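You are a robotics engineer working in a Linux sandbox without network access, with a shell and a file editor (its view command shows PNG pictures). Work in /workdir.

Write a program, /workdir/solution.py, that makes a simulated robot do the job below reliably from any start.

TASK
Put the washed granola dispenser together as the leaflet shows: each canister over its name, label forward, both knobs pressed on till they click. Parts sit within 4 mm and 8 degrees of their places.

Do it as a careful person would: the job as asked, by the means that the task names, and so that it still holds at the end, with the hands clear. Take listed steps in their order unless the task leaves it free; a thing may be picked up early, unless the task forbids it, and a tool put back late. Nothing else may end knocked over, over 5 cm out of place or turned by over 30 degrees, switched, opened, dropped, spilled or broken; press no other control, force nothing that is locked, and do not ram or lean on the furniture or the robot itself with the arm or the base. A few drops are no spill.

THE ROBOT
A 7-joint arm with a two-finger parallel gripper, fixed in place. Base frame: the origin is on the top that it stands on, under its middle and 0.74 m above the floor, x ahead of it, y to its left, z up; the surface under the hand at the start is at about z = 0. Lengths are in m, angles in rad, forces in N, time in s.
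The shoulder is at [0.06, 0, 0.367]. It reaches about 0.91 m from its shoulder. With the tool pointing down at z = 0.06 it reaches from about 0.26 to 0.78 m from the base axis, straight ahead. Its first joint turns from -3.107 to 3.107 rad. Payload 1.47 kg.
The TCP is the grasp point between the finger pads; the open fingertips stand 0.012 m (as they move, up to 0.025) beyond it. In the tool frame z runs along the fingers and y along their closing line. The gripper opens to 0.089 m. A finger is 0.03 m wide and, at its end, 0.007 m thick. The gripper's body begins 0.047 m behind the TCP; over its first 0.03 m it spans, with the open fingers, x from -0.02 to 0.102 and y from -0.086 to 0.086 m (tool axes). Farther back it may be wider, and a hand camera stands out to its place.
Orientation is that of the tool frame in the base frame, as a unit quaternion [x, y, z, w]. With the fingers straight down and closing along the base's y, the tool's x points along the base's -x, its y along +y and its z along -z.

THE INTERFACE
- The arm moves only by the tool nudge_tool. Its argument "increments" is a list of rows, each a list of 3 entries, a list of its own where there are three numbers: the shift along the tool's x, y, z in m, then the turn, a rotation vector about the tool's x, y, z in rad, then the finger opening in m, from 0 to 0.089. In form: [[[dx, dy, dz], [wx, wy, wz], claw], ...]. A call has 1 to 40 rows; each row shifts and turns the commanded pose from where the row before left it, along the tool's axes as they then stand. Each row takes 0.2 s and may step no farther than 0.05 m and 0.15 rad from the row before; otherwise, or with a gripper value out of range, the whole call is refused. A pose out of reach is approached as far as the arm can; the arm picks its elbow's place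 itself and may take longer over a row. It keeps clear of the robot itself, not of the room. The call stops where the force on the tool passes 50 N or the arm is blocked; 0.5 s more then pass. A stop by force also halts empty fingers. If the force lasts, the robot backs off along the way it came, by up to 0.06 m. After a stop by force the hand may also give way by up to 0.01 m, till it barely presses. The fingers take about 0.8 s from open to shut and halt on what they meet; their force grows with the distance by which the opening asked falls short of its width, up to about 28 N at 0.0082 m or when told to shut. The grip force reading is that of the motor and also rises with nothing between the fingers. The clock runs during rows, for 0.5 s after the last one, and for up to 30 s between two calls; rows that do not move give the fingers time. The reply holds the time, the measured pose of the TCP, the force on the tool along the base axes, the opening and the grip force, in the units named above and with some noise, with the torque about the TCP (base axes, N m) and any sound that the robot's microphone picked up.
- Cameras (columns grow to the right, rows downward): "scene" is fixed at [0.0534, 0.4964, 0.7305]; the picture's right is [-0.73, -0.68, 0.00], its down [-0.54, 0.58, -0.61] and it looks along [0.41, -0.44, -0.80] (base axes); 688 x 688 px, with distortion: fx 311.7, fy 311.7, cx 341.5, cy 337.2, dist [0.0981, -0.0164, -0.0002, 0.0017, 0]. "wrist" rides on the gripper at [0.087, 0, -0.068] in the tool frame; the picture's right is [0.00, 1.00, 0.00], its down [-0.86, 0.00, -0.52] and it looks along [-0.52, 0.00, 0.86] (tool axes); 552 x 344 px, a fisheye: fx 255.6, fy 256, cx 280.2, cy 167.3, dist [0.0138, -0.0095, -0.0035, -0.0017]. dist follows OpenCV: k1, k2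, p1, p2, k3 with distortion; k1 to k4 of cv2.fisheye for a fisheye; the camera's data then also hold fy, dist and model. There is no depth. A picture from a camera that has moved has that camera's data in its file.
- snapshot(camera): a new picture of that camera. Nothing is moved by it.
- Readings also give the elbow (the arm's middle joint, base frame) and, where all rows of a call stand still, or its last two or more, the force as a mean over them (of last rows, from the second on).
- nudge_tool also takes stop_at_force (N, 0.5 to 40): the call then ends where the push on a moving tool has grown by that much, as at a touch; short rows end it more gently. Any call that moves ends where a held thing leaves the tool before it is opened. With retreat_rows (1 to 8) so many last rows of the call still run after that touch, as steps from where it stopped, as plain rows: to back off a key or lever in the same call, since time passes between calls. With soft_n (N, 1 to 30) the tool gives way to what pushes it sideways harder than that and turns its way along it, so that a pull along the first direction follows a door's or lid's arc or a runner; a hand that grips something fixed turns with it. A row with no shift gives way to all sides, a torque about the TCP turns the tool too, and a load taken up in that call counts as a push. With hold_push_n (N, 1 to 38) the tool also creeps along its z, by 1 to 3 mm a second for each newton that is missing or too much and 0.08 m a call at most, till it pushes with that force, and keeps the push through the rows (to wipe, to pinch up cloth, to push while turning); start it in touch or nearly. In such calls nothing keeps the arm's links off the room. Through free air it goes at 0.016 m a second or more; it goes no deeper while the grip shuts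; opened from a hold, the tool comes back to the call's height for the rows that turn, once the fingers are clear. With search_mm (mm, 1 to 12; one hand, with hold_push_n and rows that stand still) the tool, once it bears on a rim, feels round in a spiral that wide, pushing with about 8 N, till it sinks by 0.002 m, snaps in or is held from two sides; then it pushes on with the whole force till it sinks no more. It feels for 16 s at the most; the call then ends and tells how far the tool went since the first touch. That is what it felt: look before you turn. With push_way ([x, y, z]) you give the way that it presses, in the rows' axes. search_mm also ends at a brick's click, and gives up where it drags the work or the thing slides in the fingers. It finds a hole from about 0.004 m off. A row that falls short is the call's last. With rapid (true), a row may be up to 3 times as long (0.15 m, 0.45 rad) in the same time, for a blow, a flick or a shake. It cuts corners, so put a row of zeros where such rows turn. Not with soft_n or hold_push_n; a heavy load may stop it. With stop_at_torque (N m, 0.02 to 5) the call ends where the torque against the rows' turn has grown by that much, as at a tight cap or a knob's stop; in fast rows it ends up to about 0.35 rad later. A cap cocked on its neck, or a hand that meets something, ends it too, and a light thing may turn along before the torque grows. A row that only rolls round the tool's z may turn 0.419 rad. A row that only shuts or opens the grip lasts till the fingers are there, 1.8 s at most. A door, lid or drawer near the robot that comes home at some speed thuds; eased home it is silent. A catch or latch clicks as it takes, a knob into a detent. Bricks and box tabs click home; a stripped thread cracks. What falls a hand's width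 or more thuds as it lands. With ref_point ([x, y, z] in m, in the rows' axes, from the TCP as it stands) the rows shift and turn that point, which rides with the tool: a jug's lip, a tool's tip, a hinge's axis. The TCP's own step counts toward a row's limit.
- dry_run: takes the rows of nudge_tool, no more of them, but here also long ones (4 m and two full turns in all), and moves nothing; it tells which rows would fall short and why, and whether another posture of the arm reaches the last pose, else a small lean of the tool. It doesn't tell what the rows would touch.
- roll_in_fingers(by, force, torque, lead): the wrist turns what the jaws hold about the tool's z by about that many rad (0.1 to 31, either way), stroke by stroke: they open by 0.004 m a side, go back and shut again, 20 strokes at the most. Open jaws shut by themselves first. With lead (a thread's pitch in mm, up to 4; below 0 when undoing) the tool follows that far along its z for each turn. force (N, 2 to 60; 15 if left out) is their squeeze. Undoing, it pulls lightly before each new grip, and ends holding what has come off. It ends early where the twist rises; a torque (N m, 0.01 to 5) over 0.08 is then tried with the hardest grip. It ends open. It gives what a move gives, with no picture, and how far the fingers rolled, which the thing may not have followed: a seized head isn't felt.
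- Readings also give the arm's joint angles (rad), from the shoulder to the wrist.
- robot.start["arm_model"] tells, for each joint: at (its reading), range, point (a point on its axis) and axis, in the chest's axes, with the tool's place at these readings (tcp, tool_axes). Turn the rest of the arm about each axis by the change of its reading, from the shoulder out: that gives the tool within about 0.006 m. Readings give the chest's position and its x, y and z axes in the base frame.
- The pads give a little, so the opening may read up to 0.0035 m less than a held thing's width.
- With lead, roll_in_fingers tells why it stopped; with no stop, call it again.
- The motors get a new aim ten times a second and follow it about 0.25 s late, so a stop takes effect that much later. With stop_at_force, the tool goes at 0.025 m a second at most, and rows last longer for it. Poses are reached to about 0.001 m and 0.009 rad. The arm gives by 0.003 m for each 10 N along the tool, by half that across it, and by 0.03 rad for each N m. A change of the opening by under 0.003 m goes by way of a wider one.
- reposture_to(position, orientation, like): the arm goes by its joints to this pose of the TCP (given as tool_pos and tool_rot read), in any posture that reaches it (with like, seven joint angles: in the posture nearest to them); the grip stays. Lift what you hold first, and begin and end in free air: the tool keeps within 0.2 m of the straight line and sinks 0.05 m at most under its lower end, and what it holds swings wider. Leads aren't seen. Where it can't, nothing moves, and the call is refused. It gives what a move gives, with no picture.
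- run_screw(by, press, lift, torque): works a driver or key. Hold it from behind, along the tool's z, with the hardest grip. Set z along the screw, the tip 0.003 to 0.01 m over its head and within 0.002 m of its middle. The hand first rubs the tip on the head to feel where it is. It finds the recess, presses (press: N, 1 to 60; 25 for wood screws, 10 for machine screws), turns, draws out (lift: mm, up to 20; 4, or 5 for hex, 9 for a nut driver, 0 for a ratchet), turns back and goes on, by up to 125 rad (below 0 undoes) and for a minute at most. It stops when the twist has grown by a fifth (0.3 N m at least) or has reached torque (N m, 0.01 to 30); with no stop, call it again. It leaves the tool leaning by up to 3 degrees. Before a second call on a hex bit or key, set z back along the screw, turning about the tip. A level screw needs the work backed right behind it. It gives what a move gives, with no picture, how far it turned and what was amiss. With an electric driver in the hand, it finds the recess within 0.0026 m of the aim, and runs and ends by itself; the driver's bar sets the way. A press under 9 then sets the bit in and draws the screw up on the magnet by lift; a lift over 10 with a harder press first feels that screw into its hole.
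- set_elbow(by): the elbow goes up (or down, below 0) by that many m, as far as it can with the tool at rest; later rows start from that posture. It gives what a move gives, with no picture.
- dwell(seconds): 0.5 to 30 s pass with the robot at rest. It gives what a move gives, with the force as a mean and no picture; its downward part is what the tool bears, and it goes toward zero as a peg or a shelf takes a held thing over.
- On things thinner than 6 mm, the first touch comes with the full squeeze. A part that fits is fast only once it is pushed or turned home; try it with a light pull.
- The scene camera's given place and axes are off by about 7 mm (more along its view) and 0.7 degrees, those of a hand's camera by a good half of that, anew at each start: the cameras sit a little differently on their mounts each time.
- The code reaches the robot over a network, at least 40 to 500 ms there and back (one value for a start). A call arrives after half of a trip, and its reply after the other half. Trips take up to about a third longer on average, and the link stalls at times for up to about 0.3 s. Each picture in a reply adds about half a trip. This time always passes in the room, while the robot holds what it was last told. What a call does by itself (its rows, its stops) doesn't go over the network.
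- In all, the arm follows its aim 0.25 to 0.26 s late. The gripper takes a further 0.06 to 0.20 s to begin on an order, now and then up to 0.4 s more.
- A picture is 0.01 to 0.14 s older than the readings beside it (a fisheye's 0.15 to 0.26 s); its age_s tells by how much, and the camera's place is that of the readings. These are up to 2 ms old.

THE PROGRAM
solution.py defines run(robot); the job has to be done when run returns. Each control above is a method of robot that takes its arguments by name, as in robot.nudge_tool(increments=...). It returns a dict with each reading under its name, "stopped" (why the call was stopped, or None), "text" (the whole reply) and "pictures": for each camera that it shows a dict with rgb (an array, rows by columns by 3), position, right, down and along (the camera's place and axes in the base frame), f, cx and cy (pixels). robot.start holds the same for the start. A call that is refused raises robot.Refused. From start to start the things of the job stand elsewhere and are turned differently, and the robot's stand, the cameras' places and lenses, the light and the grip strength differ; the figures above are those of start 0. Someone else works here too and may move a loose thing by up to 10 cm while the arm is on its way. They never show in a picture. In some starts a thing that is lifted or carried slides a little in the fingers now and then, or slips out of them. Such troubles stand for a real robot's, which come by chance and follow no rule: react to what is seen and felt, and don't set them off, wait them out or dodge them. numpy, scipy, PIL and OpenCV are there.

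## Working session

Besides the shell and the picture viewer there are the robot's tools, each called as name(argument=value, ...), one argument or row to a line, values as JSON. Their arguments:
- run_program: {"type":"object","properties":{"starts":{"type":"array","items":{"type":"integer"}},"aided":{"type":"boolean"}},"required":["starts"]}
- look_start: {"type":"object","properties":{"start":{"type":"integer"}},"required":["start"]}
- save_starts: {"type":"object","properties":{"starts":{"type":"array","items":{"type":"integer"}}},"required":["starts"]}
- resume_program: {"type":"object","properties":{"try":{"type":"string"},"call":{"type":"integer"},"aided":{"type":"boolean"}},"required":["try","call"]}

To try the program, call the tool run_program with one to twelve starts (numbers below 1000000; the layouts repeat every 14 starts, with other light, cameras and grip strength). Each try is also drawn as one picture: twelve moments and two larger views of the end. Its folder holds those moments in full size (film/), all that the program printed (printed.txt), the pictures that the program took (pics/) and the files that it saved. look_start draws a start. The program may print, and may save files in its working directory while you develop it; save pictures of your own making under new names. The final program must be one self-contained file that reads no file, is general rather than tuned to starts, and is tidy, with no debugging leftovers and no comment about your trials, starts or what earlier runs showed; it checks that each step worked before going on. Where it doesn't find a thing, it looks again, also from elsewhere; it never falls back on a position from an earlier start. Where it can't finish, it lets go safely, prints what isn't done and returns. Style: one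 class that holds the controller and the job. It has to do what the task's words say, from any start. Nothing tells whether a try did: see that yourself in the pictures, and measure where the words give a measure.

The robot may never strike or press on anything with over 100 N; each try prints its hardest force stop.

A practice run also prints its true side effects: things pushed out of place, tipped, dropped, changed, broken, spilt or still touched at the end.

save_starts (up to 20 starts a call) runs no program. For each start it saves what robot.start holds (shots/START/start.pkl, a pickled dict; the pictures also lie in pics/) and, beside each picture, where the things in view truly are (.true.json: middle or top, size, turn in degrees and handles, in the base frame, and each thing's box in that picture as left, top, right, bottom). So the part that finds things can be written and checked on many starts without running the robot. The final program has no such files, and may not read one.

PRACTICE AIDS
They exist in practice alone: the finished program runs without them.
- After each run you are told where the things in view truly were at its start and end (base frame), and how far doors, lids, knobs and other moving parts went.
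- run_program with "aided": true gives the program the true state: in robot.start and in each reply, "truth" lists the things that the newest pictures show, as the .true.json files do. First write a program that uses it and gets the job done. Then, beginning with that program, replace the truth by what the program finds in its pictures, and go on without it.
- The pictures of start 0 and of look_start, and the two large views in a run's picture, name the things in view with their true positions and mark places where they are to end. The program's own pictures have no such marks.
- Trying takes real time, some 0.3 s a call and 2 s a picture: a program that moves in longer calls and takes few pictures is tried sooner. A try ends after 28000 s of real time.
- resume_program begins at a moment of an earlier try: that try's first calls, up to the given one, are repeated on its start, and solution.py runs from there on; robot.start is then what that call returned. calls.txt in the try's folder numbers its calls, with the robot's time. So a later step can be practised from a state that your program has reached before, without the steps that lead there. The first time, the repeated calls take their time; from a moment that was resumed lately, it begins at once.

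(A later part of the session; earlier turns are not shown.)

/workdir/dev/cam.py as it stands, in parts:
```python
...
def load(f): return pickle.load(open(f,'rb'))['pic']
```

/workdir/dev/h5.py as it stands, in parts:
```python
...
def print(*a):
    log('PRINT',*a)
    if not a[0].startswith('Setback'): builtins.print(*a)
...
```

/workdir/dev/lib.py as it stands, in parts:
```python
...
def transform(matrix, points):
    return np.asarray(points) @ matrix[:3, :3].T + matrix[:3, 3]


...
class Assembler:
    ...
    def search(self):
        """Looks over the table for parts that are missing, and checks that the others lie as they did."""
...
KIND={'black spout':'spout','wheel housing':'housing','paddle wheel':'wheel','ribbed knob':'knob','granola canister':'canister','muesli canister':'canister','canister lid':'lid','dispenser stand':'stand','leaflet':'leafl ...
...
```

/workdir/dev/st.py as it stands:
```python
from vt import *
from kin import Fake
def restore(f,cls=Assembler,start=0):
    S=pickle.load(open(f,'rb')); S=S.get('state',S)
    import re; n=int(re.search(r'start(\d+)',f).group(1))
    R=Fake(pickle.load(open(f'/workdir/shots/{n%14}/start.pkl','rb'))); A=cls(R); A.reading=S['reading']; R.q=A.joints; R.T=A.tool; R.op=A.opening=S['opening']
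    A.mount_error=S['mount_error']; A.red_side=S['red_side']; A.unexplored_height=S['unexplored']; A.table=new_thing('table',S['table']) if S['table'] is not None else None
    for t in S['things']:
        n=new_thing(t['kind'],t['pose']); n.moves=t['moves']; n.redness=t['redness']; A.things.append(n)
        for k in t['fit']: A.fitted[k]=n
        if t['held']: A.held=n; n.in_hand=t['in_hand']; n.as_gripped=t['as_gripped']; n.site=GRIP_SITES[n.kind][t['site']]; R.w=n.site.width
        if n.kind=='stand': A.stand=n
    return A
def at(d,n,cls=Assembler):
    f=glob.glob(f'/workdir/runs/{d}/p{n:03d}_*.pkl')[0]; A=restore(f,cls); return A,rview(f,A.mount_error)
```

```bash
cd /workdir/dev; cat > t8.py <<'E'
from st import *
CENTRE=dict(spout=[0,0,.019],housing=[0,0,.025],wheel=[0,-.01,0],knob=[0,0,.0105],canister=[0,0,.0675],lid=[0,0,.0155])
for d in sorted(glob.glob('../runs/01[45]_start*')):
    out=[]; prev=False; n=0
    for f in sorted(glob.glob(d+'/p*.pkl'))[:110]:
        r=pickle.load(open(f,'rb')); H=[t for t in r['state']['things'] if t['held']]
        if H and not prev:
            h=H[0]; n+=1; c=transform(r['tool']@h['as_gripped'],CENTRE[h['kind']]); T=[t for t in r['truth'] if KIND.get(t['name'])==h['kind']]
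            if T:
                t=min(T,key=lambda t:np.linalg.norm(t['centre']-c)); e=1000*(t['centre']-c)
                if np.linalg.norm(e)>2.5: out.append(f"{f.split('/')[-1][1:4]} {h['kind']} {np.round(e@r['tool'][:3,:3],0)} tilt {t['tilt']}")
        prev=bool(H)
    print(d[-11:],n,out)
E
python t8.py; grep -h -E "held t|hover t|LOST" ../runs/012*/log.txt | python -c "
import sys,re,numpy as np
for l in sys.stdin:
    m=re.search(r'\[(.*?)\]',l)
    if 'LOST' in l: print(l[:80].strip())
    elif m and np.linalg.norm([float(x) for x in m[1].split()])>3: print(l.strip()[:90])"
```

```text
014_start14 12 []
014_start16 12 []
015_start15 14 ['059 knob [-3.  0.  2.] tilt 90']
015_start19 14 []
015_start20 11 ['050 wheel [-8. 11. 26.] tilt 48', '091 canister [ 3.  1. 10.] tilt 4']
015_start21 13 []
015_start22 12 []
015_start23 12 []
015_start25 8 ['040 housing [ 2. -0.  2.] tilt 2']
015_start26 5 []
LOST lift2 spout t 57.8 tool [0.4652 0.0302 0.1557] 19, -0.532]
hover t 48.9 off(tool) [3.1 0.3 3.2] tilt 4 op 0.0581
LOST travel spout t 85.7 tool [0.4816 0.0168 0.2476] : 17.5
LOST lift2 spout t 93.8 tool [ 0.5939 -0.1683  0.1502] .747, -0.752]
hover t 472.5 off(tool) [0.2 1.2 4. ] tilt 0 op 0.0027
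hover t 521.1 off(tool) [0.  1.5 6.7] tilt 1 op 0.0028
LOST travel lid t 564.0 tool [0.4249 0.0826 0.3391] 1, 2.128, 0.017, 1.382, -0.0
hover t 233.6 off(tool) [-0.1  0.3  3.2] tilt 0 op 0.0579
held t 593.6 off(tool) [4.2 0.  9. ] tilt 0 op 0.0228
hover t 601.7 off(tool) [ 4.4 -0.6  8.6] tilt 0 op 0.0228
```

```bash
cd /workdir; ls; ls dev src runs; wc -l src/*.py; cat dev/mk.sh; cat dev/sum.sh; cat dev/f.sh
```

```text
dev
log.txt
pics
runs
shots
solution.py
src
src_old
src_v1
start0
v
dev:
base.py
build.sh
cam.py
dims.json
dims.py
e1.py
e2.py
e3.py
e4.py
ed.py
f.sh
fit.py
h1.py
h2.py
h3.py
h4.py
h5.py
he.pkl
he2.pkl
he4.npy
iv.py
kin.py
lib.py
mk.sh
models.py
o0.txt
o1.txt
o2.txt
par4.pkl
pv.py
show.py
sm.py
st.py
sum.sh
t.py
t2.py
t3.py
t4.py
t5.py
t6.py
t7.py
t8.py
t9.py
truthlib.py
vt.py

runs:
002_start1
003_start4
004_start4
005_start4
006_start4
007_start12
008_start12
009_start0
010_start0
011_start14
011_start15
011_start16
011_start17
011_start18
011_start19
011_start20
012_start21
012_start22
012_start23
012_start24
012_start25
012_start26
012_start27
012_start29
012_start31
012_start32
013_start14
013_start16
014_start14
014_start16
015_start15
015_start19
015_start20
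015_start21
015_start22
015_start23
015_start25
015_start26

src:
a_geometry.py
b_vision.py
c_job.py
  408 src/a_geometry.py
  523 src/b_vision.py
  803 src/c_job.py
 1734 total
#!/bin/bash
cd /workdir; bash dev/build.sh
if [ "$1" = final ]; then cat src/a_geometry.py src/b_vision.py src/c_job.py > solution.py; else cat src/a_geometry.py src/b_vision.py src/c_job.py dev/h5.py > solution.py; fi
python -c "import solution" && echo built
#!/bin/bash
# short story of each run
for d in "$@"; do echo "== $d"; grep -E "^SURVEY|^TAKE|^PRINT|^PUT|REFUSED|route None|^SEARCH|^END|MOVED|False left|seated [a-z]* False|Traceback" $d/log.txt | awk '
/^SURVEY/{sub(/ mount.*red/," red"); printf "%s; ",$0; next}
/^TAKE/{for(i=1;i<=NF;i++){if($i=="cost")c=$(i+1); if($i=="lean")l=$(i+1); if($i=="call")k=$(i+1)}; printf "%s%.1f/%s@%s ",substr($2,1,2),c,l,k; next}
/^PUT/{printf ">put "; next}
/^SEARCH/{printf "[search] "; next}
/press/{printf "[press %.1f] ",$5; next}
/seated/{printf "[unseated %s %s %s] ",$3,$6,$7; next}
/REFUSED/{printf "[refused] "; next}
/MOVED/{printf "[stand moved] "; next}
/route None/{next}
{sub(/PRINT /,""); sub(/Setback: /,""); printf "{%s} ",$0}' | sed -E 's/(\{[^}]*\} )\1+/\1(rep) /g' | cut -c1-${W:-1500}; echo; done
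f () 
{ 
    awk -v a="call $2 " '$0~a&&/^TAKE/{p=1;next} p&&/^TAKE/{exit} p' runs/$1/log.txt | sed -E 's/nudge_tool //; s#move/press_home/press_home/insert/advance#PH#; s#move/feel_way/[a-z/_]*#FW#; s/stopped in row/row/; s/: the force on the tool changed by as much as was asked.*//' | cut -c1-150 | head -${3:-40}
}
```

```bash
cd /workdir; cat src/a_geometry.py
```

```text
"""Assembles the granola dispenser: spouts, housings, wheels, knobs, canisters, lids."""
import re
from functools import cache
from itertools import product
from types import SimpleNamespace

import cv2
import numpy as np
from scipy.ndimage import gaussian_filter1d
from scipy.optimize import least_squares
from scipy.sparse.csgraph import dijkstra
from scipy.spatial import ConvexHull
from scipy.spatial.transform import Rotation

MM = 0.001
X, Y, Z = np.eye(3)


# ---------------------------------------------------------------- poses (4 x 4 matrices)

def pose(position=(0, 0, 0), turn=(0, 0, 0)):
    """A pose from a position and a rotation vector."""
    matrix = np.eye(4)
    matrix[:3, :3] = Rotation.from_rotvec(np.array(turn, float)).as_matrix()
    matrix[:3, 3] = position
    return matrix


def pose_from_axes(position, x, y, z):
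    matrix = np.eye(4)
    matrix[:3] = np.column_stack([x, y, z, position])
    return matrix


def shifted(matrix, shift):
    """The pose (or poses) moved along the base axes."""
    moved = np.array(matrix)
    moved[..., :3, 3] += shift
    return moved


def inverse(matrix):
    return np.linalg.inv(matrix)


def transform(matrix, points):
    return np.asarray(points) @ matrix[:3, :3].T + matrix[:3, 3]


def transform_each(matrices, points):
    """The same points at each of many poses."""
    return points @ matrices[:, :3, :3].transpose(0, 2, 1) + matrices[:, None, :3, 3]


def turn_of(matrix):
    return Rotation.from_matrix(matrix[..., :3, :3]).as_rotvec()


def yaw_of(matrix):
    return np.arctan2(matrix[1, 0], matrix[0, 0])


def gap_between(first, second):
    """Distance and angle between two poses."""
    change = inverse(first) @ second
    return np.linalg.norm(change[:3, 3]), np.linalg.norm(turn_of(change))


def unit(vectors):
    vectors = np.asarray(vectors, float)
    return vectors / (np.linalg.norm(vectors, axis=-1, keepdims=True) + 1e-12)


def wrapped(angles):
    return (angles + np.pi) % (2 * np.pi) - np.pi


def generators_of(twists):
    """Twists (shift, turn) as 4 x 4 matrices."""
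    generators = np.zeros(np.shape(twists)[:-1] + (4, 4))
    generators[..., :3, 3] = twists[..., :3]
    generators[..., :3, :3] = np.cross(np.eye(3), twists[..., None, 3:])
    return generators


def spins(count):
    return [pose(turn=Z * 2 * np.pi * k / count) for k in range(count)]


def boxes(*limits):
    """Boxes given as (x0, x1, y0, y1, z0, z1) in mm, as low and high corners in m."""
    spans = np.sort(np.array(limits, float).reshape(-1, 3, 2), axis=2)
    return spans.transpose(0, 2, 1) * MM


def box_points(solids, spacing):
    """Points on the faces of boxes."""
    points = []
    for low, high in solids:
        ticks = [np.linspace(a, b, int(np.ceil((b - a) / spacing)) + 1) for a, b in zip(low, high)]
        grid = np.array(list(product(*ticks)))
        points.append(grid[(np.isclose(grid, low) | np.isclose(grid, high)).any(axis=1)])
    return np.concatenate(points)


def distance_to_boxes(points, place, solids):
    """Signed distance from points to the nearest of some boxes that stand at a pose."""
    x, y, z = np.moveaxis((points - place[:3, 3]) @ place[:3, :3], -1, 0)
    nearest = np.full(points.shape[:-1], np.inf)
    for low, high in solids:
        out = [np.abs(along - (a + b) / 2) - (b - a) / 2 for along, a, b in zip((x, y, z), low, high)]
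        inside = np.minimum(np.maximum(np.maximum(out[0], out[1]), out[2]), 0)
        nearest = np.minimum(nearest, np.sqrt(sum(np.maximum(side, 0) ** 2 for side in out)) + inside)
    return nearest


# ---------------------------------------------------------------- the robot's shape

FULL_OPENING = 0.089
PEDESTAL = boxes((-141, 141, -132, 216, 62, 101), (-115, 115, -75, 155, 0, 62), (-160, -60, 120, 220, 0, 1200))
BASE_COLUMN_RADIUS = 0.07


def fingertip_reach(opening):
    """How far the fingertips stand beyond the TCP."""
    return np.interp(opening, [0.02, 0.036, 0.058, 0.07, 0.089], [0.025, 0.0245, 0.0216, 0.0188, 0.0123])


def finger_boxes(opening):
    half, tip = opening / 2 / MM, fingertip_reach(opening) / MM
    return boxes(*[limits for s in (-1, 1) for limits in (
        (-15, 15, s * half, s * (half + 7), tip - 10, tip),
        (-15, 15, s * half, s * (half + 11.5), tip - 45, tip - 10))])


def palm_boxes(opening):
    """The gripper behind its fingers: linkages, body, the box on its back and the camera."""
    half, tip = opening / 2 / MM, fingertip_reach(opening) / MM
    knuckle = np.interp(half, [0, 12, 29, 45], [52, 63, 75, 86])
    return boxes(*[limits for s in (-1, 1) for limits in (
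        (-14, 14, s * max(half - 8, 0), s * (half + 24), tip - 62, tip - 45),
        (-9, 9, s * 20, s * knuckle, -85, tip - 60))],
        (-25, 25, -51, 51, -90, -46), (-35, 35, -48, 48, -150, -90), (-58, -30, -18, 18, -120, -78),
        (72, 106, -15, 15, -100, -62), (35, 75, -8, 8, -128, -90))


@cache
def hand_points(opening):
    """Points that cover the palm, and points that cover the fingers."""
    return box_points(palm_boxes(opening), 0.025), box_points(finger_boxes(opening), 0.015)


# ---------------------------------------------------------------- the parts
# A part's origin is the middle of its foot as it lies on the table, its front is -y.
# A wheel's origin is the middle of its vanes, and its long shaft end points to the front.

CUP_X, CUP_Y, CUP_RIM = 0.072, -0.0018, 0.135
TABLE_HALF_X, TABLE_HALF_Y = 0.65, 0.348
STEPS = ("spout", "housing", "wheel", "knob", "canister", "lid")

HULLS = {
    "pedestal": PEDESTAL,
    "stand": boxes((-145, 145, -74, 74, 0, 14), (-106, -38, -36, 32, 86, 135), (38, 106, -36, 32, 86, 135),
                   (-88, -56, 29, 45, 120, 160), (56, 88, 29, 45, 120, 160),
                   (-100, 100, 32, 53, 104, 123), (-18, 18, 35, 67, 0, 123)),
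    "leaflet": boxes((-210, 210, 0, 193, 0, 70), (-210, 210, 35, 180, 70, 140),
                     (-210, 210, 72, 168, 140, 205), (-210, 210, 107, 156, 205, 268)),
    "spout": boxes((-29, 29, -29, 29, 20, 38), (-21, 21, -21, 21, 0, 20)),
    "housing": boxes((-29, 29, -29, 29, 0, 50)),
    "wheel": boxes((-22, 22, -24, 24, -19.5, 19.5), (-4, 4, -50, 30, -4, 4)),
    "knob": boxes((-17, 17, -17, 17, 0, 21)),
    "canister": boxes((-52, 52, -52, 52, 30, 135), (-36, 36, -36, 36, 0, 30)),
    "lid": boxes((-52, 52, -52, 52, 0, 12), (-11, 11, -11, 11, 12, 31)),
}
SYMMETRY = {"table": 2, "stand": 1, "leaflet": 1,
            "spout": 4, "housing": 2, "wheel": 1, "knob": 24, "canister": 1, "lid": 4}

HULL_POINTS = {kind: box_points(hull, 0.015) for kind, hull in HULLS.items() if kind != "pedestal"}
HULL_CORNERS = {kind: box_points(hull, 2) for kind, hull in HULLS.items()}
OPEN_ROOM = 0.03

# Where each part ends, from the middle of its cup, and the part whose place it follows.
SEATS = {
    "spout": pose((0, 0, 0.0867)),
    "housing": pose((0, 0, 0.125)),
    "wheel": pose((0, 0, 0.15)),
    "knob": pose((0, -0.035, 0.15), X * np.pi / 2),
    "canister": pose((0, 0, 0.164)),
    "lid": pose((0, 0, 0.292)),
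}
SUPPORTS = {"wheel": "housing", "knob": "housing", "canister": "housing", "lid": "canister"}
# How far from its seat a part is measured in the fingers, and from where it feels its way in.
HOVER = {"spout": 0.055, "housing": 0.06, "wheel": 0.075, "knob": 0.055, "canister": 0.06, "lid": 0.05}
ENTRY = {"spout": 0.006, "housing": 0.016, "wheel": 0.05, "knob": 0.021, "canister": 0.016, "lid": 0.013}
# The table in front of the stand, which the hand sweeps when it brings a knob.
KNOB_ROOM = boxes((-170, 170, -330, 0, -10, 10))
# How much wider than a part the fingers are when they come to it, and when they leave it on the stand.
SLACK, RELEASE = 0.024, 0.013
# Where a part is tried, in turn, when it meets the rim of its seat.
PROBES = [np.zeros(3)] * 2 + [radius * spin[:3, 0] for radius, count in ((0.0011, 6), (0.0022, 8)) for spin in spins(count)]


def nearest_twin(kind, place, like):
    """Of the poses that a part's symmetry makes the same, the one most like another pose."""
    return min((place @ spin for spin in spins(SYMMETRY[kind])), key=lambda twin: gap_between(twin, like)[1])


def misfit(kind, place, seat):
    """Distance and angle between a part and its seat; wheels and knobs may stand at any turn."""
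    distance, angle = gap_between(nearest_twin(kind, place, seat), seat)
    axis = {"wheel": 1, "knob": 2}.get(kind)
    return distance, angle if axis is None else np.arccos(np.clip(place[:3, axis] @ seat[:3, axis], -1, 1))


def room_between(first, second):
    """The gap between two things; below 0 if they overlap."""
    return min(distance_to_boxes(transform(a.pose, HULL_POINTS[a.kind]), b.pose, HULLS[b.kind]).min()
               for a, b in ((first, second), (second, first)))


def without(things, *gone):
    return [thing for thing in things if not any(thing is other for other in gone)]


# ---------------------------------------------------------------- grasps

APPROACHES = np.radians(np.arange(-176, 180, 8))
PAD_SHIFTS, PAD_DEPTHS = np.arange(-30, 31, 2) * MM, np.arange(-12, 41) * MM
CAMERA_IN_TOOL = np.array([0.087, 0, -0.068])


def patch(*rectangles):
    """Points that fill rectangles (x0, x1, z0, z1) in mm, in the plane y = 0."""
    return box_points(boxes(*[(x0, x1, 0, 0, z0, z1) for x0, x1, z0, z1 in rectangles]), 0.002)


def inside_pad(distance):
    """The worth of a point at a distance from the pad's edge: it should stay on the pad if it slides."""
    return np.interp(distance, [0, 0.001, 0.01], [0, 0.35, 1])


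def grip_site(kind, heading, centre, width, faces, barred=(), floors=(), cost=0.0, roll=0.0):
    """A place where the fingers can pinch a part, with the worth of each approach, shift and depth.

    Its frame lies at `centre` in the part's, turned by `heading`; the fingers close along its y on
    `faces` and keep out of `barred`. On the stand they stay over `floors` (normal, height). A part
    that is gripped with a `roll` about the frame's x is fitted with that roll undone. In mm and degrees."""
    level = pose(np.array(centre) * MM, Z * np.radians(heading))
    frame = level @ pose(turn=X * np.radians(roll))
    unroll = level @ inverse(frame)
    face, bars = (patch(*spans) - Z * centre[2] * MM if spans else np.zeros((0, 3)) for spans in (faces, barred))
    outline = transform(inverse(frame), box_points(HULLS[kind], 0.006))
    weight = np.exp(-0.5 * (np.linalg.norm(face, axis=1) / 0.016) ** 2)
    z = np.column_stack([np.sin(APPROACHES), 0 * APPROACHES, -np.cos(APPROACHES)])
    x, worth = np.cross(Y, z), []
    for across, along in zip(x, z):
        aside, behind = zip(*[(np.abs(points @ across - PAD_SHIFTS[:, None]), PAD_DEPTHS[:, None] - points @ along)
                              for points in (face, bars, outline)])
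        cover = inside_pad(0.015 - aside[0]) * weight @ inside_pad(behind[0]).T
        blocked = (1.0 * (aside[1] < 0.0165) @ (behind[1] > -0.0015).T
                   + 1.0 * (aside[2] < 0.018) @ (behind[2] > 0.036).T + (behind[2] > 0.058).any(axis=1))
        worth.append(cover * (blocked == 0))
    worth = np.array(worth) * (1 - 5 * np.abs(PAD_SHIFTS)[:, None] - 4 * np.maximum(PAD_DEPTHS - 0.01, 0))
    return SimpleNamespace(frame=frame, width=width * MM, x=x, z=z, worth=worth / worth.max(), cost=cost,
                           unroll=unroll, on_rim=len(barred) > 1,
                           floors=[np.array([*normal, -height * MM]) @ unroll for normal, height in floors])


def between(inner, outer, low, high):
    """Two rectangles, one on each side of the middle."""
    return [(-outer, -inner, low, high), (inner, outer, low, high)]


GRIP_SITES = {
    "spout": [grip_site("spout", 0, (0, 0, 33), 58, [(-26, 26, 28.5, 38.4)], floors=[(Z, 23)]),
              grip_site("spout", 0, (0, 26.6, 33), 4.5, [(-24, 24, 28.5, 38.4)],
                        between(23, 31, 20, 38.4) + [(-31, 31, 20, 25)], [(Z, 23)], cost=2.5)],
    "housing": [grip_site("housing", 90, (0, 0, 33), 58, [(-29, 29, 0, 50)], floors=[(Z, 17)]),
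                grip_site("housing", 0, (0, 0, 33), 58, between(8, 29, 0, 50), floors=[(Z, 37)], cost=0.5),
                grip_site("housing", 90, (27.5, 0, 40), 3, [(-26, 26, 0, 50)], between(25, 31, 0, 50), [(Z, 17)], cost=1),
                grip_site("housing", 0, (0, 27.5, 40), 3, between(7, 26, 0, 50), between(25, 31, 0, 50), [(Z, 37)], cost=1.5)],
    "wheel": [grip_site("wheel", 90, (0, -33, 0), 8, [(-16, 7, 0, 0)], [(8, 58, -22, 22)], [(-Y, 31.5), (Z, -12.5)],
                        cost=abs(roll) / 40, roll=roll) for roll in (0, -18, 18, -34, 34)],
    "knob": [grip_site("knob", 0, (0, 0, 10), 35, [(0, 0, 2, 18)], floors=[(Z, 2)])],
    "canister": [grip_site("canister", 90 * k, (x, y, 118), 3, [(-42, 42, 70, 135)], between(44, 54, 60, 135))
                 for k, (x, y) in enumerate(((0, 51), (51, 0), (0, -51), (-51, 0)))]
    + [grip_site("canister", 90 * k, (0, 0, 6), 64, [(-31, 31, 0, 12)], [(-52, 52, 19, 70)], [(Z, 50)]) for k in (0, 1)],
    "lid": [grip_site("lid", heading, (0, 0, 21), 22, [(0, 0, 12, 29)], [(-75, 75, 0, 12.5)])
            for heading in (0, 22.5, 45, 67.5)],
}


def level_under(place, height=0.0):
    """The plane just over a level surface, in the frame of a part at a pose."""
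    return place[2] - (0, 0, 0, height + 0.002)


def grasps_at(site, floors):
    """The best grasp (the tool's pose in the part's frame, cost) for each approach that stays over some planes."""
    worth = site.worth
    for floor in floors:
        normal, offset = (floor @ site.frame)[:3], (floor @ site.frame)[3]
        across, along = (site.x @ normal)[:, None, None], (site.z @ normal)[:, None, None]
        lowest = (offset + across * PAD_SHIFTS[:, None] + along * PAD_DEPTHS - 0.015 * np.abs(across)
                  - 0.045 * np.maximum(along, 0) - abs(normal[1]) * (site.width + SLACK + 0.014) / 2)
        worth = np.where((lowest > -1e-4) & (along < 0.45), worth, 0)
    found = []
    for x, z, values in zip(site.x, site.z, worth):
        shift, depth = np.unravel_index(values.argmax(), values.shape)
        tcp = x * PAD_SHIFTS[shift] + z * (PAD_DEPTHS[depth] - fingertip_reach(site.width))
        for flip in (1, -1) if values.max() > 0.04 else ():
            found.append((site.frame @ pose_from_axes(tcp, flip * x, flip * Y, z),
                          site.cost + 3 * (1 - values.max()) ** 2))
    return found


def way_out(tools, rise, way, length):
    """For each tool pose, a path that rises a little, goes along a way and, if that is long, up."""
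    paths = np.repeat(tools[:, None], 5, axis=1)
    paths[:, 1:, :3, 3] += 0.006 * rise[..., None, :] + length * way[..., None, :] * np.array([[0], [0.5], [1], [1]])
    paths[:, 4, 2, 3] += 2 * max(length - 0.04, 0)
    return paths


def fitting_cost(kind, grasp):
    """How ill a grasp suits the fitting: the hand should stand upright and the camera see the part."""
    lean = np.arccos(np.clip(-grasp[2, 2], -1, 1))
    overhead = unit(transform(grasp, CAMERA_IN_TOOL) - Z * HULLS[kind][..., 2].max() / 2)[2]
    if kind == "knob":
        return 2 * (1 - overhead)
    if kind == "wheel":
        return 2 * (lean - 0.15) ** 2 + (8 if grasp[1, 0] < 0 else 0)
    return 1.5 * lean ** 2 + 4 * max(0.5 - overhead, 0)


# ---------------------------------------------------------------- the arm's kinematics

def arm_from(start):
    model = start["arm_model"]
    chest = pose_from_axes(start["chest position"], *start["chest axes"])
    points, axes = transform(chest, model["point"]), unit(np.array(model["axis"]) @ chest[:3, :3].T)
    return SimpleNamespace(
        at=np.array(model["at"]), limits=np.array(model["range"]), points=points, axes=axes,
        screws=generators_of(np.hstack([np.cross(points, axes), axes])),
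        tool=chest @ pose_from_axes(model["tcp"], *model["tool_axes"]))


def forward(arm, joints):
    """Tool poses, joint points and joint axes for rows of joint angles."""
    angles = (np.atleast_2d(joints) - arm.at)[..., None, None]
    chain = np.eye(4) + np.sin(angles) * arm.screws + (1 - np.cos(angles)) * (arm.screws @ arm.screws)
    for k in range(1, 7):
        chain[:, k] = chain[:, k - 1] @ chain[:, k]
    points, axes = ((chain[..., :3, :3] @ vectors[..., None])[..., 0] for vectors in (arm.points, arm.axes))
    return chain[:, 6] @ arm.tool, points + chain[..., :3, 3], axes


def solve_joints(arm, targets, seeds=None, rounds=30):
    """Joint angles for tool poses, with the elbow on top, and whether each pose is reached."""
    if seeds is None:
        wrist = targets[:, :3, 3] - 0.25 * targets[:, :3, 2] - arm.points[0]
        seeds = np.tile([0, 0.2, 0, 1.7, 0, 1.2, 0], (len(targets), 1))
        seeds[:, 0] = np.arctan2(wrist[:, 1], wrist[:, 0])
        rest = inverse(forward(arm, seeds)[0]) @ targets
        seeds[:, 6] = np.arctan2(rest[:, 1, 0] - rest[:, 0, 1], rest[:, 0, 0] + rest[:, 1, 1])
    joints = np.array(seeds, float)
    for _ in range(rounds):
        tools, points, axes = forward(arm, joints)
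        turn = targets[:, :3, :3] @ tools[:, :3, :3].transpose(0, 2, 1)
        axis = turn[:, [2, 0, 1], [1, 2, 0]] - turn[:, [1, 2, 0], [2, 0, 1]]
        angle = np.arctan2(np.linalg.norm(axis, axis=1), turn.trace(axis1=1, axis2=2) - 1)
        error = np.hstack([targets[:, :3, 3] - tools[:, :3, 3], 0.3 * angle[:, None] * unit(axis)])
        if np.abs(error).max() < 1e-4:
            break
        jacobian = np.concatenate([np.cross(axes, tools[:, None, :3, 3] - points), 0.3 * axes], axis=2)
        jacobian[:, 2] = 0
        normal = jacobian.transpose(0, 2, 1) @ jacobian + 1e-4 * np.eye(6)
        step = (jacobian @ np.linalg.solve(normal, error[..., None]))[..., 0]
        joints += step * np.minimum(1, 0.3 / (np.abs(step).max(axis=1, keepdims=True) + 1e-9))
        joints[:, 3] = np.maximum(joints[:, 3], 0.45)
    joints[:, 6] = wrapped(joints[:, 6])
    return joints, (np.linalg.norm(error, axis=1) < 0.001) & (joint_room(arm, joints).min(axis=1) > 0.07)


def joint_room(arm, joints):
    return np.minimum(joints - arm.limits[:, 0], arm.limits[:, 1] - joints)


def posture_cost(arm, joints):
    """High near joint limits, with the arm stretched or with the wrist straight."""
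    room = joint_room(arm, joints)
    return (4 * (np.maximum(0.5 - room, 0) ** 2).sum(axis=1) + 4 * np.maximum(0.9 - joints[:, 3], 0) ** 2
            + 3 * np.maximum(0.5 - np.abs(joints[:, 5]), 0) ** 2 + 0.1 * joints[:, 4] ** 2)


def arm_spheres(arm, joints):
    """Centres and radii of spheres that cover the arm from the elbow to the flange."""
    tools, points, axes = forward(arm, joints)
    elbow, wrist = points[:, 3], points[:, 5]
    hinge, forearm, bend = axes[:, 3], axes[:, 4], axes[:, 5]
    spheres = [(elbow + side * hinge, 0.062) for side in (-0.09, -0.02, 0.04)]
    spheres += [(wrist - back * forearm + side * hinge, radius)
                for back, side, radius in ((0.3, -0.075, 0.065), (0.25, -0.045, 0.06), (0.2, -0.015, 0.055))]
    spheres += [(wrist - back * forearm + side * bend, radius) for back, side, radius in (
        (0.15, 0, 0.05), (0.1, -0.008, 0.048), (0.05, -0.018, 0.048), (0, -0.022, 0.048), (0, 0.032, 0.05))]
    spheres += [(tools[:, :3, 3] - back * tools[:, :3, 2], 0.047) for back in (0.265, 0.22, 0.17)]
    centres, radii = zip(*spheres)
    return np.stack(centres, 1), np.array(radii)
```

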